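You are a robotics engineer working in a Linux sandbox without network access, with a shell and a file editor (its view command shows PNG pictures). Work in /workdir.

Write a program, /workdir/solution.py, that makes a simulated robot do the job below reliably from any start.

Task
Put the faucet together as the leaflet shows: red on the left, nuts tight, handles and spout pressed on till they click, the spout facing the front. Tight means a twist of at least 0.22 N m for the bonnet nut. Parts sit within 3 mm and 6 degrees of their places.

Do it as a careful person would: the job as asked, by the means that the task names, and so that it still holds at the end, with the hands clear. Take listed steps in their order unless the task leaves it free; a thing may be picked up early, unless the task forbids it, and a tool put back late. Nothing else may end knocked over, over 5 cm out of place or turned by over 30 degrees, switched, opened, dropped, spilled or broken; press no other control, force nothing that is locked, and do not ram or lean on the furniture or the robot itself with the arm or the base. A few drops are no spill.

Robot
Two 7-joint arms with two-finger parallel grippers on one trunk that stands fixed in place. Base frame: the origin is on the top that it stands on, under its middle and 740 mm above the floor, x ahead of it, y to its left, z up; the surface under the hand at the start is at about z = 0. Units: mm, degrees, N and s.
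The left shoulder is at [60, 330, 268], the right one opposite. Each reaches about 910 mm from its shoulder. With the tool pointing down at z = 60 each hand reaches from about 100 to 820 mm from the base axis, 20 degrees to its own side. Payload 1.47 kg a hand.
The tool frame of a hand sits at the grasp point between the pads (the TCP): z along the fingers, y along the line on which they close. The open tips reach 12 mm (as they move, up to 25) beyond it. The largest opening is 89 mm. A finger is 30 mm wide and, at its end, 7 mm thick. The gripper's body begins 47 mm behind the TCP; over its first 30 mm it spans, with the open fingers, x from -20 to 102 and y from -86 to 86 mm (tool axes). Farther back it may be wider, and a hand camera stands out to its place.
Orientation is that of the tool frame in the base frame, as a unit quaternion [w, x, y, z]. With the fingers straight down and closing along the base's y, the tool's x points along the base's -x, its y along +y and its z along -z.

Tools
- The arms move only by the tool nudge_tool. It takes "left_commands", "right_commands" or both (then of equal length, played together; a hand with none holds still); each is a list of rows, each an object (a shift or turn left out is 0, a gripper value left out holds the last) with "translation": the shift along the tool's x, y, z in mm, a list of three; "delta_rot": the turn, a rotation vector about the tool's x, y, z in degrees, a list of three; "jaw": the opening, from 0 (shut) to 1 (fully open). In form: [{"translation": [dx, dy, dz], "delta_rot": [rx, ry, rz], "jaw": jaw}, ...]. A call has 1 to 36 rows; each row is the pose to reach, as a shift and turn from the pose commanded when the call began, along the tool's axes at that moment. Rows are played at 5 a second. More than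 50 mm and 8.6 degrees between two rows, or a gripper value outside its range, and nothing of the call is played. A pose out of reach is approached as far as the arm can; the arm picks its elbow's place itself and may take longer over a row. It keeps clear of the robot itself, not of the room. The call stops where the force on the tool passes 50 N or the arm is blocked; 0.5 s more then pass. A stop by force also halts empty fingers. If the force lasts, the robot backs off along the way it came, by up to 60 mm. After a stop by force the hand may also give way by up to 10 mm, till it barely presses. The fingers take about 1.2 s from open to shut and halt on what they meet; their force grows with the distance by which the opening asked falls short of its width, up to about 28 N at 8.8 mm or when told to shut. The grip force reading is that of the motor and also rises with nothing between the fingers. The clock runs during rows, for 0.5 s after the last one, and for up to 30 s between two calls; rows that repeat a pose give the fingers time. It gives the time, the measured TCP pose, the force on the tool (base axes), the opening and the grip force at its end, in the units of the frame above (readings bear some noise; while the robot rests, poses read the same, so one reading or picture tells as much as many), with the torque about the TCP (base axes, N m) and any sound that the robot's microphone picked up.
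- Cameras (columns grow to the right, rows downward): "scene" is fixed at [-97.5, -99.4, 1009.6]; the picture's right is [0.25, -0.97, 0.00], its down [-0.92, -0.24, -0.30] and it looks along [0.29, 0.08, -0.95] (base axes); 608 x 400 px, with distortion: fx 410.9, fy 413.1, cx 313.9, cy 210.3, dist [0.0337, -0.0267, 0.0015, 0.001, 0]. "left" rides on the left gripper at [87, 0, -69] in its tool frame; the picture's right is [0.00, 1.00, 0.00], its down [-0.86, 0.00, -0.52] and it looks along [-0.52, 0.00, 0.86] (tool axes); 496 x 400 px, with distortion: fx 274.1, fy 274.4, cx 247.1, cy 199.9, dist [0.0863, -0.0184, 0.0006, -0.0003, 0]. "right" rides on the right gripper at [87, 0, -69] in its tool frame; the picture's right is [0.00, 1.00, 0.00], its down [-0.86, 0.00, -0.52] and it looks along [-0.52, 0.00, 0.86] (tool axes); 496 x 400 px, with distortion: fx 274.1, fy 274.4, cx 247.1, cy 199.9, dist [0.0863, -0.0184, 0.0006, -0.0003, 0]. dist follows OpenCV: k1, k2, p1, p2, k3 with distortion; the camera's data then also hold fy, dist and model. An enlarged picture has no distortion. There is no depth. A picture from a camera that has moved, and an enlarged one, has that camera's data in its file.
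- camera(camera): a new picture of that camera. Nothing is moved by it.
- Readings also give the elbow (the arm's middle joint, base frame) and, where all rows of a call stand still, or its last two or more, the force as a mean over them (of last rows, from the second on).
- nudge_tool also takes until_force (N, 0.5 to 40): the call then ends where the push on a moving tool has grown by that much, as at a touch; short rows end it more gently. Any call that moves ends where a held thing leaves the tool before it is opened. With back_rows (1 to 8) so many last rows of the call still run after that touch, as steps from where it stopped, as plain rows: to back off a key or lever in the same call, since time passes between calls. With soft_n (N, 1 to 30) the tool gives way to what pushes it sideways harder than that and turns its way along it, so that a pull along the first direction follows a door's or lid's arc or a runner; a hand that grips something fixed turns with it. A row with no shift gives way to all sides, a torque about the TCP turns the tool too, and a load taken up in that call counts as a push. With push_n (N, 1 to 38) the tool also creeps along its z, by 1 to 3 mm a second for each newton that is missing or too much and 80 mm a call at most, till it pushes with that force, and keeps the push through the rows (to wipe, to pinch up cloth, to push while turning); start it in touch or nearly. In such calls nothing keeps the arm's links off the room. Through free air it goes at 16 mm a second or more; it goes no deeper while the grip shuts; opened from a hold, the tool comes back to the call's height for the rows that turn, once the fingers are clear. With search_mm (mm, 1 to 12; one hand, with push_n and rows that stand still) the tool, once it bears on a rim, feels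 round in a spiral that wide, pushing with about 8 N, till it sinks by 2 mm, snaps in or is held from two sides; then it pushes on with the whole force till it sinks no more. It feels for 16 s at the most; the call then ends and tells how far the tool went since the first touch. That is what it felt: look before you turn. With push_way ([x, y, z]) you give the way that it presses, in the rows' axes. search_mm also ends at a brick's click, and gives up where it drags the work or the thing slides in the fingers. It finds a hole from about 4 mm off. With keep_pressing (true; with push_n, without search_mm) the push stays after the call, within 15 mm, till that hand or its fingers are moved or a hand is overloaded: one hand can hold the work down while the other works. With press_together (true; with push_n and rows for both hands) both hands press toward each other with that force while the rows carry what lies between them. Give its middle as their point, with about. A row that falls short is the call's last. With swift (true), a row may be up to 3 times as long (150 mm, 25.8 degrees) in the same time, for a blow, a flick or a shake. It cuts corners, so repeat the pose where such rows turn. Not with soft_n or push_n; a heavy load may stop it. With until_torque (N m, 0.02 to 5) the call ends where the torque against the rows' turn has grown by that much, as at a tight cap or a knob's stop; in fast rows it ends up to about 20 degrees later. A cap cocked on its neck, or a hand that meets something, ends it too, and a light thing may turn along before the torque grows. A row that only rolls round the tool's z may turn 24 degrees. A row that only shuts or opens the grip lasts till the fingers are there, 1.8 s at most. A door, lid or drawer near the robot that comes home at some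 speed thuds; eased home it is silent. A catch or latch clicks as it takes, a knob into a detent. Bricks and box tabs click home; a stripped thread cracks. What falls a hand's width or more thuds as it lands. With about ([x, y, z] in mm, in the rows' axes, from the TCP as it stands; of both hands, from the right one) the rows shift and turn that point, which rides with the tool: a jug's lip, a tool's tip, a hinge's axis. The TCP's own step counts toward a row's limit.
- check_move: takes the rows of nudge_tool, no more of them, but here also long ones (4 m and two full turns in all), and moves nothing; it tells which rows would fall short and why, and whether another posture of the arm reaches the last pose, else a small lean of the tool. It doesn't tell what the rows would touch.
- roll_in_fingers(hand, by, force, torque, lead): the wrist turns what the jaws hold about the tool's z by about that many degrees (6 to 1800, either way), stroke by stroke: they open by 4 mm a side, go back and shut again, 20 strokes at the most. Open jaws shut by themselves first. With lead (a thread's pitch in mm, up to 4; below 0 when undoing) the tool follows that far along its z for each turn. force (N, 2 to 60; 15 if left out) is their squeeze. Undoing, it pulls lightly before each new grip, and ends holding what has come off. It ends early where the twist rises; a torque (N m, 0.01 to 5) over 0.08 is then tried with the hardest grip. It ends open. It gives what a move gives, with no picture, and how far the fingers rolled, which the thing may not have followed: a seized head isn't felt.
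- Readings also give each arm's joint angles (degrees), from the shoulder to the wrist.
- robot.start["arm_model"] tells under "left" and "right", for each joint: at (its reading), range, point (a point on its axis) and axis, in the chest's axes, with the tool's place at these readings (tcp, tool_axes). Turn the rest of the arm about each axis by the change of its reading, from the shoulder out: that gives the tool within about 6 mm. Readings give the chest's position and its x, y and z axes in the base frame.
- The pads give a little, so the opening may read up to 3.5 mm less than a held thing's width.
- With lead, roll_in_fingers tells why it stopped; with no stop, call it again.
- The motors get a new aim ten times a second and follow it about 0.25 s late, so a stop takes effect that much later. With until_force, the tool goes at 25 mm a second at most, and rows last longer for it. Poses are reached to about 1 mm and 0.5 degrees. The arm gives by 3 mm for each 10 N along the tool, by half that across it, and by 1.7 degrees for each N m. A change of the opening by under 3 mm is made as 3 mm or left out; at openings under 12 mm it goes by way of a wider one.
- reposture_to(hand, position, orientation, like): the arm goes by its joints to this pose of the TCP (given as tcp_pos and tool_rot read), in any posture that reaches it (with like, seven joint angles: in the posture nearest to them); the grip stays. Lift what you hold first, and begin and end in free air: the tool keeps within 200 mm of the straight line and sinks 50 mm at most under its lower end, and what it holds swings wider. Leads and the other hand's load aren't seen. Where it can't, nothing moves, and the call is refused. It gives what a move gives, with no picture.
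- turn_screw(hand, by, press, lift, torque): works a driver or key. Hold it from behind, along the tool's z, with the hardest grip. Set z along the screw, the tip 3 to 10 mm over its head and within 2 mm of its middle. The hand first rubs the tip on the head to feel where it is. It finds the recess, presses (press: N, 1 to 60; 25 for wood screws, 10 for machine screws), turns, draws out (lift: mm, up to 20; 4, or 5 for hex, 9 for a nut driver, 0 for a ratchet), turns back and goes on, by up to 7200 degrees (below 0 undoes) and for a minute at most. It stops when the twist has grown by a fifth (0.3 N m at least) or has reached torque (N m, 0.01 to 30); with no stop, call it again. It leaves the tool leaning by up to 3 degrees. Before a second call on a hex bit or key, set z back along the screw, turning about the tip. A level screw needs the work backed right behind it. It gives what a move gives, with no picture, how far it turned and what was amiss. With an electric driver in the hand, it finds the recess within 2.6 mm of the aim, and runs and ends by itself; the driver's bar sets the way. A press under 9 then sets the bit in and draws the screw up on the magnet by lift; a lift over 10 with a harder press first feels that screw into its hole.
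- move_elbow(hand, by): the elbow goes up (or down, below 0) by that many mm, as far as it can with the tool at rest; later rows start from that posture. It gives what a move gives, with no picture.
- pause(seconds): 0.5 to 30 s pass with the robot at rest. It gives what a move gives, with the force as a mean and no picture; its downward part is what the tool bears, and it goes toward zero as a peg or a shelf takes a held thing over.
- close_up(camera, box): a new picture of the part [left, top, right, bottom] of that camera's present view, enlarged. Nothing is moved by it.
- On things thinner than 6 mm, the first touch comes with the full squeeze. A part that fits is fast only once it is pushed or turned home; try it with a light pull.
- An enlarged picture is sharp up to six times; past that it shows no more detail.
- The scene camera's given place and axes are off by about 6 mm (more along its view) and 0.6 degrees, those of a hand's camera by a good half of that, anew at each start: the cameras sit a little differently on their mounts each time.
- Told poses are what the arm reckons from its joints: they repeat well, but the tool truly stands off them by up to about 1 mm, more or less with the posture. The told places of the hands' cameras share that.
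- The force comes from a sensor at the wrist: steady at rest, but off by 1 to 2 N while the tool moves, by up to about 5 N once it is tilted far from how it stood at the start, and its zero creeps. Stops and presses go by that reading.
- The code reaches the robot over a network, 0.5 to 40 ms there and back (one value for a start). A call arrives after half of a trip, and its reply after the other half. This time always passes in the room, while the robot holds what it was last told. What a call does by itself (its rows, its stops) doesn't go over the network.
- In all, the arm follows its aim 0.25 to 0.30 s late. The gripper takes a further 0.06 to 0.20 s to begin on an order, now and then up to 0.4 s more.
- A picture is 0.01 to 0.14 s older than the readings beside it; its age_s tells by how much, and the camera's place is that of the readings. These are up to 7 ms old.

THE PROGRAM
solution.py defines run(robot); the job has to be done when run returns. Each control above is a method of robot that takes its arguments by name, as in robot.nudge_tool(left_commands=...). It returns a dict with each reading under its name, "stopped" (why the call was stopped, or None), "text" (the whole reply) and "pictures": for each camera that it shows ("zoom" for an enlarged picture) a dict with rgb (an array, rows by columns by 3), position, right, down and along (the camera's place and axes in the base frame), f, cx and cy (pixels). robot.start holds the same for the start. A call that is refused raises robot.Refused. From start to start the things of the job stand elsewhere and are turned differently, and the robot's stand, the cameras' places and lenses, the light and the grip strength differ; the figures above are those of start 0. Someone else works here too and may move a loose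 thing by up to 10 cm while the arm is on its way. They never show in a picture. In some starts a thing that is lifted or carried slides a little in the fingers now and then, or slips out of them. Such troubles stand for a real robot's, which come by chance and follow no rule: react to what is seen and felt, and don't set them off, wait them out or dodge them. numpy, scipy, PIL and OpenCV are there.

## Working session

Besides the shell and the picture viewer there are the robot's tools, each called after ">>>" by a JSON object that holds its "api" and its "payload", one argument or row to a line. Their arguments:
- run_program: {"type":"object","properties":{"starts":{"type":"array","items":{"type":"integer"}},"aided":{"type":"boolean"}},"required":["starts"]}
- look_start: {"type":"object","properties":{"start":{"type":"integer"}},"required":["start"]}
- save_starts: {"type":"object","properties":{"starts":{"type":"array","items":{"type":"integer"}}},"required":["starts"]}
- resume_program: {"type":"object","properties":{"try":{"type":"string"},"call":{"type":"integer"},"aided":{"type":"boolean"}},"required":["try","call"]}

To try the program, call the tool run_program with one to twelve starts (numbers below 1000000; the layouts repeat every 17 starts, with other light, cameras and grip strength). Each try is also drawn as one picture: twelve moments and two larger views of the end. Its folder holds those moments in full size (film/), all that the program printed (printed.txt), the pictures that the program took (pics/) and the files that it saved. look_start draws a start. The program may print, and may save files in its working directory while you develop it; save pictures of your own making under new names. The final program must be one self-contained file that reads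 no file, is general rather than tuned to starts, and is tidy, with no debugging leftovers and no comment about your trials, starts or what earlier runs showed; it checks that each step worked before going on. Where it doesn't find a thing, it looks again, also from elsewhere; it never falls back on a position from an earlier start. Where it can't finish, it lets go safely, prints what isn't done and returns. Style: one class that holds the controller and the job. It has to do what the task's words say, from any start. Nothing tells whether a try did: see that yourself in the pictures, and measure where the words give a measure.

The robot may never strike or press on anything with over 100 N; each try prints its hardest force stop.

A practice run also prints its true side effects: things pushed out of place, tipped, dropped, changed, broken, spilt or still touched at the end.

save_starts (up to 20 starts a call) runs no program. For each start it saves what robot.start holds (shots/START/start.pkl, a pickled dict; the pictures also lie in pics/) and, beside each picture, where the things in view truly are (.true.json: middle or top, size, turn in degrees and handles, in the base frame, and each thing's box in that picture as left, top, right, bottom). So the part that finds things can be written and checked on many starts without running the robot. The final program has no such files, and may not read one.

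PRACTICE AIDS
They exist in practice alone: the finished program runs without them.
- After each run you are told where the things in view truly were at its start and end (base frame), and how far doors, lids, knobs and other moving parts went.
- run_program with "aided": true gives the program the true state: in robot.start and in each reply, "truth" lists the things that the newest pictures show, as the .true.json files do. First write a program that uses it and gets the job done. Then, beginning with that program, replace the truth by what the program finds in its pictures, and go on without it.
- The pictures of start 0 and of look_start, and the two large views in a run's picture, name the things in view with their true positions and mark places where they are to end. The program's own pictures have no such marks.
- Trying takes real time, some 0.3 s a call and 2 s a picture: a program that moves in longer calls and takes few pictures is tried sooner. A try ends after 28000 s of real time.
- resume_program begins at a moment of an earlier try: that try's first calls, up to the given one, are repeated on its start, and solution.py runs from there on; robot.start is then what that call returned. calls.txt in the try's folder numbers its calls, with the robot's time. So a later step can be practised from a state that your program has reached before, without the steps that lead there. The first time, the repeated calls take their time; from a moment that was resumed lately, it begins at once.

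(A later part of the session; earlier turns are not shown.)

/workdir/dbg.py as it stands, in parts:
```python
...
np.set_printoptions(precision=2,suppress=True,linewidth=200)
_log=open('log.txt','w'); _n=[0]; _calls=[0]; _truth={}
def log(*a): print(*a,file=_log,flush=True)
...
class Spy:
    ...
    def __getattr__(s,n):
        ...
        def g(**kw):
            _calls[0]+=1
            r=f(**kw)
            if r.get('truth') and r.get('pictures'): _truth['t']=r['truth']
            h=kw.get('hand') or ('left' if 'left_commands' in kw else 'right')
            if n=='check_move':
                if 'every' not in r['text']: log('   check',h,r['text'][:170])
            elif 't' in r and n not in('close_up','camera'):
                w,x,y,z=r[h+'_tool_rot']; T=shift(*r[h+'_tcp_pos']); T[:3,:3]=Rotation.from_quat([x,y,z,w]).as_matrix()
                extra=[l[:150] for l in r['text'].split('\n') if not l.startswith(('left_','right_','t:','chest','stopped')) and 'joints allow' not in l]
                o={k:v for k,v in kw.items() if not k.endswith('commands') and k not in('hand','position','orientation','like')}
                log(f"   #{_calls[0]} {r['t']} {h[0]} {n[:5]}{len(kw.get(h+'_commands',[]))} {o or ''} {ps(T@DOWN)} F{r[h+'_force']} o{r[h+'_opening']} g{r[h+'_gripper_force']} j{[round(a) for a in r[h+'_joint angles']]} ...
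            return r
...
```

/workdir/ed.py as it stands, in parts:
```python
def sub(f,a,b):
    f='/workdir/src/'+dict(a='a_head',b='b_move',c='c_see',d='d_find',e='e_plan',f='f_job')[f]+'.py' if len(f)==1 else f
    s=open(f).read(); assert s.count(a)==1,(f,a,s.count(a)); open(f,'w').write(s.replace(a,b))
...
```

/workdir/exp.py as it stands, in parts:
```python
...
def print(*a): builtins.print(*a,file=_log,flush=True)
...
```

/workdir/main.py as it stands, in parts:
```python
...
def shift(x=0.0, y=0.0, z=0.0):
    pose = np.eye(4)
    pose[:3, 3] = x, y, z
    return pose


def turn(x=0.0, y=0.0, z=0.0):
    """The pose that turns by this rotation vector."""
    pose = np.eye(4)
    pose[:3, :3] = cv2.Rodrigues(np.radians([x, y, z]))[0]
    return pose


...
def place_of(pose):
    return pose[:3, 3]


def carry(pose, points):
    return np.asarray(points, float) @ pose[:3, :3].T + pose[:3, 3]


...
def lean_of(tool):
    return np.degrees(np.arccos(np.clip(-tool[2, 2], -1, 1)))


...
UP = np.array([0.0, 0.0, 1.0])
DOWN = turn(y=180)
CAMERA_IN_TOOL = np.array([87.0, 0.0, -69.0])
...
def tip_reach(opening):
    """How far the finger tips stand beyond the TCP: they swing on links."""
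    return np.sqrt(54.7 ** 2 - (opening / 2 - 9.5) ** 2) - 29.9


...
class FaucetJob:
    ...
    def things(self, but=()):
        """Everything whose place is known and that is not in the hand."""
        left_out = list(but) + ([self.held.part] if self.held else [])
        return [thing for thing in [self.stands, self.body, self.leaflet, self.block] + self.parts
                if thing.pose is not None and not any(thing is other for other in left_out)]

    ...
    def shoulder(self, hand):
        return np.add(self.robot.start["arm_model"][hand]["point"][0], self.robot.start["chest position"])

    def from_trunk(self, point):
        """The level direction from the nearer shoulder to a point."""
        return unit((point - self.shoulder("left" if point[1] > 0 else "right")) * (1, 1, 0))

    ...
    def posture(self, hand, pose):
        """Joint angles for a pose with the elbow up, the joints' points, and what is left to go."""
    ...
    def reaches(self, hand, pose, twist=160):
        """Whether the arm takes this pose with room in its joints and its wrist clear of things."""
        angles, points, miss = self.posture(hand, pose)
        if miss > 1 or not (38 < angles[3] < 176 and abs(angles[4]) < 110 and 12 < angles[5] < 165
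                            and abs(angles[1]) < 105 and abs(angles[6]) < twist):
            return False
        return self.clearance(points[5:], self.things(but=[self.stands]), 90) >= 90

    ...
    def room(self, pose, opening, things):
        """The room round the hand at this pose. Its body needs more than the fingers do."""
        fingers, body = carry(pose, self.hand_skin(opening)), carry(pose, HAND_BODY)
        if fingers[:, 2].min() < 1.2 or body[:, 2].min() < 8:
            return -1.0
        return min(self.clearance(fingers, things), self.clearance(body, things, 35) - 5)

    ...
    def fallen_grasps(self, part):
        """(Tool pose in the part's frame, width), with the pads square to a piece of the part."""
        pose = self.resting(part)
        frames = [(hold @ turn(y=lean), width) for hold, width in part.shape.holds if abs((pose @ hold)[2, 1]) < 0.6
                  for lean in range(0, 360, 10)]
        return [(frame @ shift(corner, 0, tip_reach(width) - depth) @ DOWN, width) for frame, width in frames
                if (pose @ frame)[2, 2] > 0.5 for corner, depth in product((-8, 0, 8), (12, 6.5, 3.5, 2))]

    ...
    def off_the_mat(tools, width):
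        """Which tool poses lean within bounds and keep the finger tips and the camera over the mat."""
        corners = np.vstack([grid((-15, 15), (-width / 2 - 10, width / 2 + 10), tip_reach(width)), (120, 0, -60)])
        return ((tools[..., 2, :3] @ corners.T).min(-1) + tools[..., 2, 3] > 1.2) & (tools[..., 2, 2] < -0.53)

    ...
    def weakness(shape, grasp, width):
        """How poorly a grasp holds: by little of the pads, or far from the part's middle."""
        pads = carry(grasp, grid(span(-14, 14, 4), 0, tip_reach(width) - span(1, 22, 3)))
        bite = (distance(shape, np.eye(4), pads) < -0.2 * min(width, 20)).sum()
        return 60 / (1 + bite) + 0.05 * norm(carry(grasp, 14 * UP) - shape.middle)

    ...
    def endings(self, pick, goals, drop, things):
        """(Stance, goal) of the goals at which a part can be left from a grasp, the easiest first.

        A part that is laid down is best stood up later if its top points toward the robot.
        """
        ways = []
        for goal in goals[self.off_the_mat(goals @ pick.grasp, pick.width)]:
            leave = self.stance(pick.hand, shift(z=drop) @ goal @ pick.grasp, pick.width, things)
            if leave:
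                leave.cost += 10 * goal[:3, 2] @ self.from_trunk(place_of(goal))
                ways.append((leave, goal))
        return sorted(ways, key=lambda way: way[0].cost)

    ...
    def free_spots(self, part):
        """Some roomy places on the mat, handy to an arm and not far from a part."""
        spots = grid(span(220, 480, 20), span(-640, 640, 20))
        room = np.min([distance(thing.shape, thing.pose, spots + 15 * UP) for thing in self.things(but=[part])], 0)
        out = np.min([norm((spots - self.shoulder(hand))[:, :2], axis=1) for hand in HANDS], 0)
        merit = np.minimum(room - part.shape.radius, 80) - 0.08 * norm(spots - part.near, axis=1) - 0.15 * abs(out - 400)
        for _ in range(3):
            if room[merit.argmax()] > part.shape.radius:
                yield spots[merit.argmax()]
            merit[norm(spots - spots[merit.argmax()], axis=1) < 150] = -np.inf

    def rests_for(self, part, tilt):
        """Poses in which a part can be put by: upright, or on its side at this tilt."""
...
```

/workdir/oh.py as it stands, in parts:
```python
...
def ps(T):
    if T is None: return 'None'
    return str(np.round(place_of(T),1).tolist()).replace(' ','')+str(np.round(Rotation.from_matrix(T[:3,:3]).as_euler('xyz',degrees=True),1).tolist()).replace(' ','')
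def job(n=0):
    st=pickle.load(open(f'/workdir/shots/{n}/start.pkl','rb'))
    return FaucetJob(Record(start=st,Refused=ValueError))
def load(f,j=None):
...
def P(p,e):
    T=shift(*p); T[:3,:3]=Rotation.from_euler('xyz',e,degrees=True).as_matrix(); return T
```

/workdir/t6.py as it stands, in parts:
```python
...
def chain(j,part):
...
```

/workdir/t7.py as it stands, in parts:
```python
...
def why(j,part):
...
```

```bash
cd /workdir && for f in oh.py ed.py t6.py t7.py t8.py res.py x1.py lg.sh; do echo "### $f"; cat $f; done
```

```text
### oh.py
# offline harness
import sys,glob,pickle,time,os
import numpy as np, cv2
from PIL import Image
exec(''.join(open(f).read() for f in sorted(glob.glob('/workdir/src/*.py'))))
np.set_printoptions(precision=2,suppress=True,linewidth=200)
def ps(T):
    if T is None: return 'None'
    return str(np.round(place_of(T),1).tolist()).replace(' ','')+str(np.round(Rotation.from_matrix(T[:3,:3]).as_euler('xyz',degrees=True),1).tolist()).replace(' ','')
def job(n=0):
    st=pickle.load(open(f'/workdir/shots/{n}/start.pkl','rb'))
    return FaucetJob(Record(start=st,Refused=ValueError))
def load(f,j=None):
    f=f.rsplit('.',1)[0] if f.endswith(('.png','.pkl')) else f
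    if not os.path.exists(f+'.pkl'): f=glob.glob(f+'*.pkl')[0][:-4]
    s=Record(**pickle.load(open(f+'.pkl','rb'))); s.rgb=np.array(Image.open(f+'.png').convert('RGB')); s.layers={}; s.name=f
    if j:
        j.lens=s.lens; j.hand=s.hand
        for t in [j.body,j.leaflet,j.block]+j.parts: t.pose=s.world[t.name]
        j.held=s.held and Record(part=part_of(j,s.held[0]),pose=s.held[1])
    return s
def part_of(j,name): return next(p for p in j.parts if name in p.name)
def draw(j,s,items,k=2,screens=()):
    im=cv2.resize(s.rgb,None,fx=k,fy=k,interpolation=cv2.INTER_CUBIC)
    for shape,pose in items:
        if pose is None: continue
        p,_=j.outline(s,shape,pose,screens)
        for q in j.project(s,carry(pose,p))[0]: cv2.circle(im,tuple(np.clip(np.round((q+.5)*k-.5),-9,9999).astype(int).tolist()),1,(255,0,255),-1)
        for c,p in shape.marks.items():
            p=p[j.in_sight(s,shape,pose,p,screens)]
            if shape in (LEAFLET,BLOCK) if False else (shape is LEAFLET or shape is BLOCK):
              for q in j.project(s,carry(pose,p))[0]: cv2.circle(im,tuple(np.clip(np.round((q+.5)*k-.5),-9,9999).astype(int).tolist()),1,(0,255,255),-1)
    return im
def sheet(ims,cols,out='/workdir/v/m.png',rot=True):
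    w=max(i.shape[1] for i in ims); h=max(i.shape[0] for i in ims)
    W=np.zeros((h*((len(ims)+cols-1)//cols),w*cols,3),np.uint8)
    for k,i in enumerate(ims):
        if rot: i=i[::-1,::-1]
        W[k//cols*h:k//cols*h+i.shape[0],k%cols*w:k%cols*w+i.shape[1]]=i
    Image.fromarray(W).save(out)
def P(p,e):
    T=shift(*p); T[:3,:3]=Rotation.from_euler('xyz',e,degrees=True).as_matrix(); return T
### ed.py
def sub(f,a,b):
    f='/workdir/src/'+dict(a='a_head',b='b_move',c='c_see',d='d_find',e='e_plan',f='f_job')[f]+'.py' if len(f)==1 else f
    s=open(f).read(); assert s.count(a)==1,(f,a,s.count(a)); open(f,'w').write(s.replace(a,b))
def method(name,text):
    """replace (or with text='' delete) a method of the class"""
    import glob,re
    for f in sorted(glob.glob('/workdir/src/*.py')):
        s=open(f).read()
        m=re.search(r'(    @staticmethod\n)?    def '+name+r'\(.*?\n(?=\n    (def|@|#)|\n\n|\Z)',s,re.S)
        if m:
            t=text.strip('\n')
            open(f,'w').write(s[:m.start()]+t+'\n'+s[m.end():] if t else s[:m.start()-1]+s[m.end():]); return
    raise KeyError(name)
### t6.py
from oh import *
def chain(j,part):
  for k in range(3):
    part.near=carry(part.pose,part.shape.middle)
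    if upright(part.pose): break
    for tilt in (0,part.shape.side):
        t=time.time()
        r=next(j.plans(part,j.fallen_grasps(part),j.rests_for(part,tilt)),None)
        print('  ',part.name,tilt,r and f'{r.hand} take {ps(j.resting(part)@r.grasp@DOWN)} {r.cost:.1f} o{r.take.opening} leave {ps(r.goal@r.grasp@DOWN)} {r.leave.cost:.1f} o{r.leave.opening} pad {carry(r.grasp,tip_reach(r.width)*UP)} weak {j.weakness(part.shape,r.grasp,r.width):.1f}',round(time.time()-t,1))
        if r: part.pose=r.goal; break
    else: break
if __name__=='__main__':
  j=job()
  for f,name,pose in(('13/s076','spout',P([371.9,285.2,19.3],[95.3,-25.1,151.8])),('11/s069','spout',P([401,233,19.5],[-98,-47.0,-153])),('9/s263','spout',P([363.0,42.3,3.2],[63.5,26.0,-0.7])),('9/s298','cold cart',None)):
    load('runs/021_start'+f,j); part=j.spout if name=='spout' else part_of(j,name); print(f)
    part.pose=pose if pose is not None else P(*eval(open('v/p.txt').read()))
    chain(j,part)
### t7.py
from oh import *
from collections import Counter
def why(j,part):
  G=j.fallen_grasps(part); print(len(G)); pose=j.resting(part)
  things=j.things(but=[part])
  for tilt in (0,part.shape.side):
    goals=np.array(j.rests_for(part,tilt)); print([s for s in j.free_spots(part)])
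    c=Counter()
    for g,w in G:
        T=pose@g
        if not j.off_the_mat(T,w): c['mat']+=1; continue
        if not j.off_the_mat(goals@g,w).any(): c['goalmat']+=1; continue
        if min(j.room(shift(z=u)@T,w+gap,[Record(shape=part.shape,pose=pose)]) for u,gap in((0,3),(20,14)))<=0.5: c['own']+=1; continue
        if j.room(T,w,things)<1: c['room']+=1; continue
        if min(j.room(shift(z=u)@T,w+7,things) for u in(0,15,35,70))<1: c['roomup']+=1; continue
        if not any(j.stance(h,T,w,things) for h in HANDS): c['stance']+=1; continue
        c['pick']+=1
    print(tilt,c)
if __name__=='__main__':
  j=job(); s=load('runs/021_start9/s298',j); part=part_of(j,'cold cart'); part.pose=P(*eval(open('v/p.txt').read())); part.near=place_of(part.pose)
  why(j,part)
  sheet([draw(j,load('runs/021_start9/s29%d'%k),[(part.shape,part.pose)],1) for k in (7,8)]+[load(f).rgb for f in sorted(glob.glob('runs/021_start9/s*glance.png'))[-2:]],2)
### t8.py
from oh import *
j=job(); s=load('runs/021_start9/s298',j); part=part_of(j,'cold cart'); part.pose=P(*eval(open('v/p.txt').read())); part.near=place_of(part.pose)
t=time.time()
for h,a,b in islice(j.shoves(part),4): print(h,ps(a@DOWN),ps(b@DOWN),time.time()-t)
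### res.py

# resume support: rebuild the state from a saved shot
def resume(robot,prefix,done,start=0):
    import glob
    d=pickle.load(open(glob.glob('/workdir/'+prefix+'*.pkl')[0],'rb'))
    st=pickle.load(open(f'/workdir/{prefix.rsplit("/",1)[0]}/start.pkl','rb')) if start is None else pickle.load(open(f'/workdir/shots/{start}/start.pkl','rb'))
    spy=Spy(robot); now=dict(robot.start); spy.start=st
    j=FaucetJob(spy); j.state.update(now); j.state.update(robot.pause(seconds=0.5))
    j.aim={h:j.tool(h) for h in HANDS}; j.lens=d['lens']; j.hand=d['hand']
    for t in [j.body,j.leaflet,j.block]+j.parts: t.pose=d['world'][t.name]
    j.body_seen_by=d.get('seen_by',{})
    for p in j.parts[:done]: p.placed=p.done=p.clicked=True
    return j
### x1.py
def run(robot):
    j=resume(robot,'runs/019_start1/s070',0,None)
    def chk(tag,poses):
        print(tag,robot.check_move(right_commands=j.rows(poses))['text'][:200])
    t=j.tool()
    chk('6',j.straight(t,shift(z=30)@t,6))
    chk('30',j.straight(t,shift(z=90)@t,30))
    chk('away',j.straight(t,shift(10,-20,30)@t,6))
    r=j.play(j.straight(t,shift(z=30)@t,6)); print(r['text'][:600])
    t=j.aim['right']=j.tool()
    chk('6',j.straight(t,shift(z=30)@t,6))
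    r=j.play(j.straight(t,shift(z=30)@t,6)); print(r['text'][-300:], r['right_tcp_pos'],r['right_joint angles'])
    r=robot.camera(camera='scene'); Image.fromarray(np.asarray(r['pictures']['scene']['rgb'],np.uint8)).save('sc.png')
    r=robot.move_elbow(hand='right',by=-40); j.state.update(r); print(r['right_joint angles'])
    t=j.aim['right']=j.tool()
    chk('6',j.straight(t,shift(z=30)@t,6))
    r=j.play(j.straight(t,shift(z=30)@t,6)); print(r['text'][-300:], r['right_tcp_pos'],r['right_joint angles'])
### lg.sh
# lg.sh run from-pattern to-pattern [width] [nth]: condensed log (first match only)
awk -v a="$2" -v b="$3" -v n="${5:-1}" '!on && $0~a {c++; if(c==n){on=1; print; next}} on{print; if($0~b) exit}' runs/$1/log.txt | grep -v '^   shot s[0-9]*_identify' | sed 's/stopped in row \([0-9]*\) ([a-z]* hand): the force on the tool changed.*/STOP\1/; s/ j\[[^]]*\]//; s/np.float64//; s/ ([0-9.]*s)$//' | cut -c1-${4:-200}
```

```bash
cd /workdir && grep -n "choose\|fallen_pose\|stand_up\|!" runs/022_start11/log.txt | head -30 | cut -c1-250; grep -A16 "survey" runs/022_start11/log.txt | head -18; echo; grep -n "choose\|fallen_pose\|stand_up\|!" runs/022_start13/log.txt | head -14 | cut -c1-250;  grep -A16 "survey" runs/022_start13/log.txt | head -18; ls runs/022_start11 | grep -n examine | head -20
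```

```text
141: fallen_pose spout [406. 228.  32.] 0.57 [399.4,234.0,22.8][-100.9,-48.3,-149.6] (58.9s)
157: choose none (8.4s)
161: choose spout left take [427.9,183.8,37.3][18.9,-7.2,112.3] 14.5 o24.6 leave [373.8,610.6,35.0][-30.0,-4.0,36.0] 0.1 o31.6 drop 0 (25.5s)
184: stand_up ok (67.6s)
203: fallen_pose spout [422. 632.  24.] 0.63 [429.8,636.5,18.2][-94.4,-1.5,125.9] (52.7s)
205: choose none (2.4s)
206: choose spout left take [370.9,593.5,30.6][-1.5,-5.5,-144.0] 0.2 o39.6 leave [367.0,591.6,32.1][-0.0,-6.0,-144.0] -9.8 o39.6 drop 0 (25.1s)
227: stand_up ok (50.3s)
245: fallen_pose spout [422. 632.  16.] 0.63 [425.9,635.4,18.5][-94.5,-1.3,126.4] (46.3s)
247: choose none (2.7s)
248: choose spout left take [367.3,591.9,30.8][-1.3,-5.5,-143.5] 0.2 o39.6 leave [367.0,591.6,32.1][-0.0,-6.0,-144.0] -9.8 o39.6 drop 0 (22.1s)
269: stand_up ok (47.2s)
288: fallen_pose spout [422. 632.  16.] 0.63 [425.6,635.0,18.5][-94.4,-1.2,125.9] (51.7s)
290: choose none (3.0s)
291: choose spout left take [366.6,592.0,30.9][-1.2,-5.6,-144.0] 0.2 o39.6 leave [367.0,591.6,32.1][-0.0,-6.0,-144.0] -9.8 o39.6 drop 0 (26.2s)
312: stand_up ok (51.8s)
334: fallen_pose spout [418. 632.  16.] 0.64 [425.1,635.2,18.4][-94.4,-1.4,126.0] (53.0s)
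336: choose none (2.6s)
337: choose spout left take [366.3,592.0,30.9][-1.4,-5.6,-143.8] 0.2 o39.6 leave [367.0,591.6,32.1][-0.0,-6.0,-144.0] -9.8 o39.6 drop 0 (23.9s)
358: stand_up ok (47.0s)
382: fallen_pose spout [418. 632.  24.] 0.63 [425.7,635.3,18.4][-94.4,-1.3,125.9] (50.4s)
384: choose none (2.3s)
385: choose spout left take [366.8,592.2,30.8][-1.3,-5.6,-143.9] 0.2 o39.6 leave [367.0,591.6,32.1][-0.0,-6.0,-144.0] -9.8 o39.6 drop 0 (24.0s)
406: stand_up ok (51.7s)
428: fallen_pose spout [418. 632.  24.] 0.64 [425.5,635.1,18.4][-94.6,-1.6,126.3] (49.5s)
430: choose none (1.8s)
431: choose spout left take [366.8,591.6,30.7][-1.6,-5.4,-143.5] 0.2 o39.6 leave [367.0,591.6,32.1][-0.0,-6.0,-144.0] -9.8 o39.6 drop 0 (24.7s)
452: stand_up ok (51.3s)
470: fallen_pose spout [418. 632.  24.] 0.64 [425.7,635.3,18.4][-94.5,-1.4,126.0] (62.1s)
472: choose none (2.6s)
 survey 
     faucet body [370.1,50.0,0.0][0.0,0.0,-0.2]
     leaflet [518.5,49.4,0.0][0.0,0.0,7.0]
     drilled block [356.9,341.4,0.0][0.0,0.0,-89.9]
     hot cartridge [474.1,349.5,0.0][0.0,0.0,0.0]
     cold cartridge [274.6,97.8,0.0][0.0,0.0,0.0]
     hot bonnet nut [235.2,-225.1,0.0][0.0,0.0,0.0]
     cold bonnet nut [259.6,-118.6,0.0][0.0,0.0,0.0]
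     hot trim bell [346.6,-322.1,0.0][0.0,0.0,0.0]
     cold trim bell [580.2,-218.7,0.0][0.0,0.0,0.0]
     spout collar [180.9,-302.4,0.0][0.0,0.0,0.0]
     hot handle [447.4,-250.2,0.0][0.0,0.0,-3.4]
     cold handle [395.8,-146.1,0.0][0.0,0.0,8.7]
     spout [399.4,234.0,22.8][-100.9,-48.3,-149.6]
     lift rod [325.2,412.4,6.0][1.7,-1.4,-86.7] (298.9s)
 choose none (8.4s)
   #109 264.3 r nudge36  [254.2,-744.9,335.5][-0.1,-1.1,140.5] F[0.2,0.0,0.7] o88.9 g0.1 j[-20,-4,-43,103,-3,82,-23]  

143: fallen_pose spout [378. 292.  16.] 0.64 [371.7,285.0,20.0][96.7,-25.0,152.3] (62.7s)
159: choose none (2.2s)
163: choose spout left take [416.2,370.9,33.6][10.4,-13.6,61.6] 9.4 o31.6 leave [446.2,655.8,35.8][-15.5,-15.3,-138.7] -7.8 o39.6 drop 0 (30.1s)
184: stand_up ok (60.5s)
204: fallen_pose spout [518. 716.  24.] 0.61 [526.8,721.9,18.9][94.6,-0.7,-54.5] (58.5s)
206: choose none (2.3s)
207: choose spout left take [467.2,679.6,31.2][0.8,-5.4,-144.5] 0.2 o39.6 leave [461.4,674.5,32.1][-0.0,-6.0,-144.0] -9.8 o39.6 drop 0 (24.2s)
228: stand_up ok (49.4s)
248: fallen_pose spout [514. 712.  24.] 0.62 [520.2,718.1,18.4][94.3,-0.1,-53.5] (50.4s)
250: choose none (2.4s)
251: choose spout left take [475.3,685.0,27.1][0.1,4.3,-143.5] 0.1 o39.6 leave [475.2,684.6,28.0][-0.0,4.0,-144.0] -9.9 o39.6 drop 0 (22.3s)
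272: stand_up ok (48.5s)
293: fallen_pose spout [514. 712.  24.] 0.62 [520.2,718.0,18.4][94.2,0.1,-53.9] (43.8s)
295: choose none (1.8s)
 survey 
     faucet body [320.1,100.9,0.0][0.0,0.0,0.0]
     leaflet [500.0,170.1,0.0][0.0,0.0,-3.0]
     drilled block [305.7,426.2,0.0][0.0,0.0,-74.7]
     hot cartridge [185.2,246.0,0.0][0.0,0.0,0.0]
     cold cartridge [70.6,219.7,0.0][0.0,0.0,0.0]
     hot bonnet nut [272.2,-136.0,0.0][0.0,0.0,0.0]
     cold bonnet nut [291.9,-65.7,0.0][0.0,0.0,0.0]
     hot trim bell [141.7,49.9,0.0][0.0,0.0,0.0]
     cold trim bell [87.4,-197.2,0.0][0.0,0.0,0.0]
     spout collar [181.0,151.1,0.0][0.0,0.0,0.0]
     hot handle [382.5,-234.7,0.0][0.0,0.0,16.0]
     cold handle [362.3,-143.9,0.0][0.0,0.0,-47.4]
     spout [371.7,285.0,20.0][96.7,-25.0,152.3]
     lift rod [258.1,484.7,6.0][-2.2,2.5,-75.7] (342.5s)
 choose none (2.2s)
   #123 291.8 r nudge36  [283.3,-736.0,331.0][-0.8,-1.5,139.8] F[0.4,0.0,-0.2] o88.7 g0.0 j[2,-4,-61,102,-3,82,-19]  
137:s066_examine_spout.pkl
138:s066_examine_spout.png
139:s067_examine_spout.pkl
140:s067_examine_spout.png
141:s068_examine_spout.pkl
142:s068_examine_spout.png
159:s077_examine_spout.pkl
160:s077_examine_spout.png
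161:s078_examine_spout.pkl
162:s078_examine_spout.png
163:s079_examine_spout.pkl
164:s079_examine_spout.png
181:s088_examine_spout.pkl
182:s088_examine_spout.png
183:s089_examine_spout.pkl
184:s089_examine_spout.png
185:s090_examine_spout.pkl
186:s090_examine_spout.png
203:s099_examine_spout.pkl
204:s099_examine_spout.png
```

```bash
cd /workdir && cat > t9.py <<'E'
from t7 import *
from t6 import chain
j=job()
for f,pose in (('11/s079',P([429.8,636.5,18.2],[-94.4,-1.5,125.9])),('11/s068',P([399.4,234.0,22.8],[-100.9,-48.3,-149.6])),('13/s070',P([371.7,285.0,20.0],[96.7,-25.0,152.3]))):
    load('runs/022_start'+f,j); p=j.spout; p.pose=pose; p.near=place_of(pose)
    print(f,len(j.rests_for(p,0)), ps(j.block.pose), ps(j.rod.pose))
    why(j,p)
E
python3 t9.py
```

```text
11/s079 15 [354.6,342.6,0.0][0.0,0.0,-89.8] [325.2,412.4,6.0][1.7,-1.4,-86.7]
13824
[array([340., 620.,   0.]), array([480., 560.,   0.]), array([ 420., -500.,    0.])]
0 Counter({'mat': 12587, 'goalmat': 1200, 'stance': 26, 'own': 10, 'roomup': 1})
[array([340., 620.,   0.]), array([480., 560.,   0.]), array([ 420., -500.,    0.])]
94 Counter({'mat': 12587, 'own': 618, 'pick': 282, 'stance': 282, 'goalmat': 34, 'roomup': 21})
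11/s068 16 [356.9,341.4,0.0][0.0,0.0,-89.9] [325.2,412.4,6.0][1.7,-1.4,-86.7]
16608
[array([340., 620.,   0.]), array([ 420., -500.,    0.]), array([ 320., -620.,    0.])]
0 Counter({'goalmat': 9081, 'mat': 6939, 'own': 558, 'room': 20, 'roomup': 6, 'pick': 3, 'stance': 1})
[array([340., 620.,   0.]), array([ 420., -500.,    0.]), array([ 320., -620.,    0.])]
94 Counter({'goalmat': 9371, 'mat': 6939, 'own': 238, 'room': 37, 'pick': 15, 'stance': 6, 'roomup': 2})
13/s070 15 [305.7,426.2,0.0][0.0,0.0,-74.7] [258.1,484.7,6.0][-2.2,2.5,-75.7]
14256
[array([480., 640.,   0.]), array([ 460., -420.,    0.]), array([ 380., -560.,    0.])]
0 Counter({'mat': 8087, 'goalmat': 5787, 'own': 364, 'room': 17, 'stance': 1})
[array([480., 640.,   0.]), array([ 460., -420.,    0.]), array([ 380., -560.,    0.])]
94 Counter({'mat': 8087, 'goalmat': 5440, 'own': 479, 'room': 226, 'pick': 17, 'roomup': 6, 'stance': 1})
```

```bash
cd /workdir && cat > t9.py <<'E'
from t7 import *
j=job()
load('runs/022_start11/s079',j); p=j.spout; p.pose=P([429.8,636.5,18.2],[-94.4,-1.5,125.9]); p.near=place_of(p.pose)
pose=p.pose; goals=np.array(j.rests_for(p,0)); things=j.things(but=[p])
for g,w in j.fallen_grasps(p):
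    T=pose@g
    if j.off_the_mat(T,w) and j.off_the_mat(goals@g,w).any():
        own=min(j.room(shift(z=u)@T,w+gap,[Record(shape=p.shape,pose=pose)]) for u,gap in((0,3),(20,14)))
        a,_,m=j.posture('left',T)
        print(ps(T@DOWN),round(lean_of(T)),'weak %.1f own %.1f'%(j.weakness(p.shape,g,w),own),np.round(a),round(m,1), carry(g,tip_reach(w)*UP))
print(j.robot.start['arm_model']['left']['range'])
E
python3 t9.py
```

```text
[381.5,594.2,33.9][-22.5,42.3,-158.5] 47 weak 6.5 own 1.7 [-25.  29.   0. 163.  24. -58. -16.] 0.0 [-0.64 -2.38 46.62]
[380.8,593.3,34.9][-22.5,42.3,-158.5] 47 weak 6.8 own 1.8 [-25.  29.   0. 163.  24. -57. -16.] 0.0 [-0.93 -3.49 47.59]
[378.4,592.5,32.1][-27.0,51.4,-164.6] 56 weak 6.2 own 1.7 [-30.  42.   0. 162.  16. -79. -12.] 0.0 [-1.   -3.75 47.18]
[377.6,591.6,32.9][-27.0,51.4,-164.6] 56 weak 6.4 own 1.7 [-30.  42.   0. 162.  16. -79. -12.] 0.0 [-1.25 -4.68 48.33]
[379.9,599.9,32.6][-2.1,44.4,-145.6] 44 weak 5.6 own 1.7 [-43.  27.   0. 164.  -5. -55.  -3.] 0.1 [-0.   -0.16 44.69]
[378.2,598.6,34.8][-2.1,44.4,-145.6] 44 weak 6.4 own 1.7 [-43.  26.   0. 164.  -5. -55.  -3.] 0.1 [-0.   -2.46 46.62]
[377.4,598.0,35.9][-2.1,44.4,-145.6] 44 weak 6.6 own 1.8 [-43.  26.   0. 165.  -5. -55.  -3.] 0.1 [-0.   -3.61 47.59]
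[372.6,594.7,30.3][-2.1,44.4,-145.6] 44 weak 4.7 own 1.7 [-43.  27.   0. 165.  -5. -57.  -4.] 0.2 [ 0.    1.53 53.71]
[377.3,598.1,31.1][-2.6,54.4,-146.2] 54 weak 5.4 own 1.7 [-44.  40.   0. 162.  -6. -76.  -4.] 0.1 [-0.   -1.95 44.88]
[375.4,596.6,32.9][-2.6,54.4,-146.2] 54 weak 6.1 own 1.7 [-44.  39.   0. 163.  -6. -77.  -4.] 0.1 [-0.   -3.88 47.18]
[374.4,595.9,33.7][-2.6,54.4,-146.2] 54 weak 6.3 own 1.7 [-44.  39.   0. 163.  -6. -77.  -4.] 0.1 [-0.   -4.84 48.33]
[375.0,603.2,34.2][18.6,43.0,-132.4] 46 weak 6.2 own 1.7 [ -45.    9.    0.  151.  142.   28. -143.] 0.2 [ 0.64 -2.38 46.62]
[374.0,602.8,35.2][18.6,43.0,-132.4] 46 weak 6.5 own 1.8 [ -45.    8.    0.  151.  142.   28. -143.] 0.2 [ 0.93 -3.49 47.59]
[372.4,600.8,32.3][22.4,52.4,-127.2] 56 weak 5.9 own 1.7 [ -48.   10.    0.  157.  152.   43. -156.] 0.5 [ 1.   -3.75 47.18]
[371.3,600.3,33.2][22.4,52.4,-127.2] 56 weak 6.2 own 1.7 [ -48.    9.    0.  157.  152.   43. -156.] 0.2 [ 1.25 -4.68 48.33]
[363.7,588.2,31.1][-2.1,44.4,-145.6] 44 weak 5.2 own 1.7 [-43.  27.   0. 167.  -5. -58.  -4.] 0.4 [-0.   -0.16 64.69]
[362.0,586.9,33.3][-2.1,44.4,-145.6] 44 weak 6.0 own 1.7 [-44.  26.   0. 168.  -5. -58.  -4.] 0.5 [-0.   -2.46 66.62]
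[361.2,586.3,34.3][-2.1,44.4,-145.6] 44 weak 6.3 own 1.8 [-44.  26.   0. 168.  -5. -58.  -4.] 0.0 [-0.   -3.61 67.59]
[361.1,586.4,29.6][-2.6,54.4,-146.2] 54 weak 5.0 own 1.7 [-44.  41.   0. 165.  -6. -80.  -5.] 0.4 [-0.   -1.95 64.88]
[359.2,585.0,31.3][-2.6,54.4,-146.2] 54 weak 5.8 own 1.7 [-44.  41.   0. 165.  -6. -81.  -5.] 0.5 [-0.   -3.88 67.18]
[358.2,584.2,32.2][-2.6,54.4,-146.2] 54 weak 6.0 own 1.7 [-44.  41.   0. 166.  -6. -81.  -5.] 0.5 [-0.   -4.84 68.33]
[357.8,591.1,33.7][18.6,43.0,-132.4] 46 weak 6.2 own 1.8 [ -46.    6.    0.  155.  142.   29. -145.] 0.2 [ 0.93 -3.49 67.59]
[355.1,588.6,31.7][22.4,52.4,-127.2] 56 weak 5.9 own 1.7 [ -50.    7.    0.  160.  151.   45. -157.] 0.0 [ 1.25 -4.68 68.33]
[345.8,575.3,31.7][-2.1,44.4,-145.6] 44 weak 6.8 own 1.7 [-44.  27.   0. 170.  -5. -62.  -4.] 0.0 [-0.   -2.46 86.62]
[345.0,574.6,32.8][-2.1,44.4,-145.6] 44 weak 7.2 own 1.8 [-44.  27.   0. 171.  -5. -62.  -4.] 0.0 [-0.   -3.61 87.59]
[343.0,573.3,29.8][-2.6,54.4,-146.2] 54 weak 7.2 own 1.7 [-45.  43.   0. 168.  -7. -85.  -6.] 0.0 [-0.   -3.88 87.18]
[342.0,572.6,30.7][-2.6,54.4,-146.2] 54 weak 7.2 own 1.6 [-45.  43.   0. 168.  -7. -85.  -6.] 0.0 [-0.   -4.84 88.33]
[325.1,564.8,31.2][-3.6,43.8,-161.6] 44 weak 17.8 own 0.0 [ -46.    1.    0.  161.  146.   28. -169.] 0.3 [ -0.5   -3.61 110.08]
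[321.7,563.6,29.1][-4.4,53.8,-162.6] 54 weak 22.8 own -1.1 [ -53.    3.    0.  167.  145.   45. -176.] 0.0 [ -0.31  -4.84 110.79]
[275.5,606.1,28.8][2.9,54.3,-101.9] 54 weak 18.3 own -1.1 [ -38.    4.    0.  166. -138.   46.  174.] 0.0 [ 78.32  -3.88 127.18]
[275.2,604.9,29.7][2.9,54.3,-101.9] 54 weak 33.3 own -1.1 [ -38.    3.    0.  166. -138.   46.  174.] 0.0 [ 77.58  -4.84 128.06]
[282.7,628.6,30.0][-0.4,44.6,-129.5] 45 weak 10.3 own -0.2 [-56.  28.   0. 171.  -3. -64.  -2.] 0.0 [ 84.25  -0.16 107.29]
[281.4,627.0,32.1][-0.4,44.6,-129.5] 45 weak 14.9 own -0.1 [-56.  28.   0. 171.  -4. -64.  -2.] 0.0 [ 83.75  -2.46 109.15]
[280.7,626.1,33.2][-0.4,44.6,-129.5] 45 weak 12.9 own 0.0 [-56.  27.   0. 172.  -4. -64.  -2.] 0.0 [ 83.5   -3.61 110.08]
[280.7,626.2,28.5][-0.5,54.6,-129.6] 55 weak 9.6 own -1.0 [-56.  45.   0. 168.  -4. -87.  -3.] 0.3 [ 84.21  -1.95 107.46]
[279.2,624.3,30.2][-0.5,54.6,-129.6] 55 weak 13.0 own -1.1 [-56.  44.   0. 168.  -4. -87.  -3.] 0.4 [ 83.61  -3.88 109.68]
[278.4,623.3,31.1][-0.5,54.6,-129.6] 55 weak 18.0 own -1.1 [-56.  44.   0. 169.  -4. -87.  -3.] 0.4 [ 83.31  -4.84 110.79]
[[-175.0, 175.0], [-116.0, 118.0], [-175.0, 175.0], [-3.0, 181.0], [-175.0, 175.0], [-95.0, 178.0], [-175.0, 175.0]]
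```

```bash
cd /workdir && cat > t9.py <<'E'
from t7 import *
j=job()
for z in (33,110):
 for d in (220,300,400,500,600,700):
  row=''
  for a in range(0,360,20):
    T=shift(*j.shoulder('left')*(1,1,0))@shift(d,0,z)@turn(z=a)@turn(y=-45)@turn(z=180)@DOWN
    assert carry(T,CAMERA_IN_TOOL)[2]>100
    an,_,m=j.posture('left',T)
    row+=(' %3d/%3d'%(an[5],an[6]) if j.reaches('left',T) else '    .   ').ljust(9)
  print(z,d,row)
E
python3 t9.py
```

```text
33 220     .        .        .      48/158     .        .        .        .        .        .        .        .        .        .        .      48/-158    .        .    
33 300     .        .      38/157   45/155   52/156   60/157     .        .        .        .        .        .        .      60/-157  52/-156  45/-155  38/-157    .    
33 400     .        .      35/152   44/148   53/148   63/150   73/155     .        .        .        .        .      73/-155  63/-150  53/-148  44/-148  35/-152    .    
33 500     .        .      32/142   43/139   56/139   69/142   81/148   93/156     .        .        .      93/-156  81/-148  69/-142  56/-139  43/-139  32/-142    .    
33 600     .        .      30/129   45/127   60/129   78/132   98/137     .        .        .        .        .      98/-137  78/-132  60/-129  45/-127  30/-129    .    
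33 700     .      13/112   30/111   48/113   70/114     .        .        .        .        .        .        .        .        .      70/-114  48/-113  30/-111  13/-112
110 220     .        .        .        .      68/145   72/153   76/159     .        .        .        .        .      76/-159  72/-153  68/-145    .        .        .    
110 300     .        .      36/124   52/134   62/142   70/149   77/155     .        .        .        .        .      77/-155  70/-149  62/-142  52/-134  36/-124    .    
110 400     .        .      32/130   47/132   60/137   71/143   81/150   89/159     .        .        .      89/-159  81/-150  71/-143  60/-137  47/-132  32/-130    .    
110 500     .        .      31/125   47/127   61/131   75/137   89/144  101/154     .        .        .     101/-154  89/-144  75/-137  61/-131  47/-127  31/-125    .    
110 600     .      13/117   30/115   48/118   65/122   83/128  105/133     .        .        .        .        .     105/-133  83/-128  65/-122  48/-118  30/-115  13/-118
110 700     .      13/ 94   32/101   52/106   74/110     .        .        .        .        .        .        .        .        .      74/-110  52/-106  32/-101  13/-94 
```

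```bash
cd /workdir && python3 - <<'E'
from ed import *
sub('e','''        A part that is laid down is best stood up later if its top points toward the robot.''','''        A part that is laid down is best stood up later if it lies across the line from the shoulder.''')
sub('e','leave.cost += 10 * goal[:3, 2] @ self.from_trunk(place_of(goal))','leave.cost += 30 * (goal[:3, 2] @ self.from_trunk(place_of(goal)) + 0.2) ** 2')
sub('e','0.15 * abs(out - 400)','0.15 * abs(out - 450)')
sub('dbg.py','''            _calls[0]+=1
''','''            _calls[0]+=1
            if time.time()-_t0>CAP: raise KeyError('time cap')
''')
sub('dbg.py','''_log=open''','''_t0=time.time(); CAP=1500
_log=open''')
E
cat > t9.py <<'E'
from t7 import *
from t6 import chain
j=job()
for f,pose in (('11/s079',P([429.8,636.5,18.2],[-94.4,-1.5,125.9])),('11/s068',P([399.4,234.0,22.8],[-100.9,-48.3,-149.6])),('13/s070',P([371.7,285.0,20.0],[96.7,-25.0,152.3]))):
    load('runs/022_start'+f,j); p=j.spout; p.pose=pose; p.near=place_of(pose)
    print(f); chain(j,p)
E
python3 t9.py; grep -v "^   " runs/022_start9/log.txt | awk '/choose spout collar/{on=1} on' | cut -c1-220 | head -70
```

```text
11/s079
   spout 0 None 1.4
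   spout 94 left take [370.9,593.4,30.7][-1.5,-5.6,-144.0] 4.1 o39.6 leave [515.4,536.9,32.1][-0.0,-6.0,-72.0] 0.9 o39.6 pad [ 0.    6.4  76.13] weak 4.0 7.4
   spout 0 left take [514.7,539.0,31.7][-0.0,44.0,-72.0] 15.7 o39.6 leave [401.0,289.4,74.7][-0.0,-50.0,130.2] 12.3 o39.6 pad [ 0.    1.53 53.71] weak 4.7 2.7
11/s068
   spout 0 right take [430.2,63.9,61.1][-32.8,-31.0,157.3] 46.9 o24.6 leave [347.6,248.4,168.0][37.4,41.7,-106.6] 14.8 o39.6 pad [ 51.92  -0.43 148.25] weak 24.0 3.7
13/s070
   spout 0 None 1.4
   spout 94 left take [416.2,371.0,33.6][10.4,-13.6,61.6] 18.0 o31.6 leave [484.6,677.0,35.8][-15.5,-15.3,149.3] 3.5 o39.6 pad [  0.22   0.83 103.2 ] weak 7.6 7.5
   spout 0 left take [492.7,678.8,30.3][-0.0,44.0,144.0] 16.3 o39.6 leave [367.4,398.5,94.7][0.0,-50.0,-174.7] 12.3 o39.6 pad [-0.   -1.53 73.71] weak 4.5 3.7
 choose spout collar right take [555.8,-331.5,38.8][0.0,-0.0,180.0] 0.0 o56.4 leave [362.2,-150.1,82.8][0.0,-0.0,-105.0] 0.5 o56.4 drop 13 (21.7s)
 locate spout collar 0.90 [556.3,-330.7,0.0][0.0,0.0,0.0] from [555.8,-331.5,0.0][0.0,0.0,0.0] (0.2s)
 look_at_grip spout collar [1.0,-0.2,-39.4][0.0,0.0,-180.0] (0.7s)
 take ok (6.1s)
 !leave: a move ended early: stopped in row 7 (right hand): the held thing left the tool; the commanded pose is now the measured one
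 !install: a move ended early: stopped in row 7 (right hand): the held thing left the tool; the commanded pose is now the measured one
 recover ok (1.7s)
 locate spout collar 0.75 [526.9,-277.4,20.2][-149.4,82.1,-37.7] from [526.6,-277.6,20.2][173.1,82.4,-75.6] (0.3s)
 locate spout collar 0.24 [522.6,-268.3,26.8][175.2,5.2,-176.4] from [522.5,-268.1,26.6][175.5,3.7,-178.5] (0.2s)
 locate spout collar 0.27 [522.0,-269.2,8.6][-20.1,-4.0,-19.7] from [522.5,-269.2,8.8][-19.6,-7.0,-22.4] (0.2s)
 fallen_pose spout collar [ 522. -268.    8.] 0.75 [526.9,-277.4,20.2][-149.4,82.1,-37.7] (4.5s)
 seek ok (70.5s)
 choose none (0.1s)
 choose spout collar right take [510.7,-268.4,39.7][6.9,9.9,-157.3] 3.9 o45.7 leave [334.5,-603.4,41.4][6.0,-5.0,-126.5] -8.4 o45.7 drop 0 (55.7s)
 locate spout collar 0.82 [527.1,-277.4,20.2][-149.4,82.1,-37.4] from [526.9,-277.4,20.2][-149.4,82.1,-37.7] (0.2s)
 take ok (6.7s)
 look_in_hand spout collar [-7.2,11.8,-24.1][89.5,76.5,-0.4] 0.74[-8.0,11.9,-22.7][90.0,80.0,-0.0] 0.79[-7.2,11.8,-24.1][89.5,76.5,-0.4] 0.81[-7.2,11.8,-24.1][89.7,83.0,-0.2] (0.9s)
 sink short 1.5 off [ 0.6  -0.46] (7.7s)
 leave ok (23.2s)
 stand_up ok (85.8s)
 locate spout collar 0.54 [366.5,-581.9,0.0][0.0,0.0,0.0] from [350.0,-588.0,0.0][0.0,0.0,0.0] (0.1s)
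 locate spout collar 0.56 [368.8,-580.5,0.0][0.0,0.0,0.0] from [378.0,-576.0,0.0][0.0,0.0,0.0] (0.3s)
 locate spout collar 0.72 [359.1,-592.8,20.2][-162.0,83.4,-12.8] from [359.1,-592.8,20.4][146.3,82.0,-64.6] (0.4s)
 locate spout collar 0.26 [347.4,-587.9,25.5][-179.6,9.5,175.1] from [347.1,-587.8,24.9][-178.5,8.1,176.2] (0.4s)
 locate spout collar 0.08 [348.9,-583.4,6.6][7.6,-3.8,1.4] from [349.6,-582.8,6.7][8.5,-5.1,1.4] (0.3s)
 fallen_pose spout collar [ 350. -588.   24.] 0.72 [359.1,-592.8,20.2][-162.0,83.4,-12.8] (7.4s)
 seek ok (47.1s)
 choose none (0.1s)
 choose spout collar right take [347.8,-586.0,30.9][0.0,-3.7,149.2] 0.2 o56.6 leave [339.0,-599.2,30.2][0.0,-4.0,144.0] -9.7 o56.6 drop 0 (36.3s)
 locate spout collar 0.83 [359.7,-593.0,20.2][-162.0,83.4,-12.8] from [359.1,-592.8,20.2][-162.0,83.4,-12.8] (0.2s)
 take ok (7.5s)
 look_in_hand spout collar [-12.7,-0.1,-10.2][179.4,79.7,179.2] 0.70[-13.8,-0.0,-9.8][180.0,80.0,180.0] 0.84[-12.7,-0.1,-10.2][179.4,79.7,179.2] 0.84[-12.7,-0.0,-10.2][179.4,79.7,179.1] (0.9s)
 sink short 1.7 off [0.06 0.24] (4.4s)
 leave ok (12.1s)
 stand_up ok (56.1s)
 locate spout collar 0.57 [365.5,-584.6,0.0][0.0,0.0,0.0] from [342.0,-592.0,0.0][0.0,0.0,0.0] (0.1s)
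 locate spout collar 0.57 [365.2,-584.4,0.0][0.0,0.0,0.0] from [370.0,-580.0,0.0][0.0,0.0,0.0] (0.3s)
 locate spout collar 0.69 [353.3,-600.1,18.4][-125.9,79.7,21.0] from [353.4,-600.1,19.0][-163.2,83.3,-16.8] (0.3s)
 locate spout collar 0.22 [347.4,-589.0,5.6][9.2,-12.6,-0.2] from [347.8,-588.6,6.6][9.7,-13.3,-2.6] (0.2s)
 locate spout collar 0.26 [342.5,-594.8,25.0][-179.3,8.7,172.3] from [342.3,-594.9,25.1][-179.7,8.5,173.3] (0.3s)
 fallen_pose spout collar [ 342. -592.   24.] 0.69 [353.3,-600.1,18.4][-125.9,79.7,21.0] (4.3s)
 seek ok (52.0s)
 choose none (0.1s)
 choose spout collar right take [342.5,-592.9,29.2][0.0,-4.0,146.4] 0.2 o56.6 leave [339.0,-619.2,30.2][0.0,-4.0,144.0] -9.7 o56.6 drop 0 (31.8s)
 locate spout collar 0.82 [353.4,-599.9,18.4][-125.9,79.7,21.0] from [353.3,-600.1,18.4][-125.9,79.7,21.0] (0.2s)
 take ok (6.6s)
 look_in_hand spout collar [-13.4,0.1,-8.7][-179.6,79.8,-179.6] 0.21[-13.8,0.0,-9.8][-180.0,80.0,-180.0] 0.84[-13.4,0.1,-8.7][-179.6,79.8,-179.6] 0.84[-13.4,0.1,-8.8][-179.3,79.8,-179.3] (1.0s)
 sink short 2.1 off [ 0.   -0.61] (6.8s)
 leave ok (15.1s)
 stand_up ok (53.8s)
 locate spout collar 0.55 [361.7,-612.5,0.0][0.0,0.0,0.0] from [342.0,-620.0,0.0][0.0,0.0,0.0] (0.1s)
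 locate spout collar 0.55 [361.0,-613.5,0.0][0.0,0.0,0.0] from [370.0,-608.0,0.0][0.0,0.0,0.0] (0.1s)
 locate spout collar 0.72 [349.3,-627.5,18.5][-137.1,81.7,7.2] from [349.2,-627.6,18.9][176.4,83.6,-39.8] (0.4s)
 locate spout collar 0.26 [338.9,-622.4,25.0][-178.7,6.6,-179.2] from [338.8,-622.5,24.7][-179.6,7.2,179.6] (0.5s)
 locate spout collar 0.10 [340.8,-620.5,6.7][2.4,-4.9,0.8] from [340.6,-620.8,7.3][2.4,-4.4,0.8] (0.6s)
 fallen_pose spout collar [ 342. -620.   24.] 0.72 [349.3,-627.5,18.5][-137.1,81.7,7.2] (6.6s)
 seek ok (61.4s)
 choose none (0.3s)
 choose spout collar right take [338.8,-619.8,29.2][0.0,-3.9,144.0] 0.1 o56.6 leave [339.0,-619.2,30.2][0.0,-4.0,144.0] -9.7 o56.6 drop 0 (48.2s)
 locate spout collar 0.82 [349.2,-627.0,18.5][-137.1,81.7,7.2] from [349.3,-627.5,18.5][-137.1,81.7,7.2] (0.3s)
 take ok (5.8s)
 look_in_hand spout collar [-14.6,-0.4,-9.4][177.2,79.7,177.4] 0.74[-13.8,0.0,-9.8][-180.0,80.0,-180.0] 0.83[-14.6,-0.4,-9.4][177.2,79.7,177.4] 0.83[-14.6,-0.4,-9.4][177.2,79.7,177.4] (2.0s)
 sink short 1.6 off [-0.17  0.38] (6.0s)
 leave ok (14.8s)
 stand_up ok (69.3s)
 locate spout collar 0.55 [358.7,-615.8,0.0][0.0,0.0,0.0] from [342.0,-620.0,0.0][0.0,0.0,0.0] (0.5s)
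 locate spout collar 0.55 [357.6,-615.6,0.0][0.0,0.0,0.0] from [370.0,-608.0,0.0][0.0,0.0,0.0] (0.1s)
 locate spout collar 0.70 [349.2,-626.9,19.4][-133.4,80.9,11.0] from [349.2,-626.9,19.9][-177.7,83.4,-33.7] (0.7s)
 locate spout collar 0.24 [338.9,-621.9,25.4][-178.7,7.4,176.5] from [338.7,-622.4,24.2][179.4,5.7,178.3] (0.6s)
 locate spout collar 0.09 [340.7,-619.5,7.5][2.5,-4.7,1.3] from [340.4,-619.9,7.9][2.3,-3.6,1.3] (0.5s)
```

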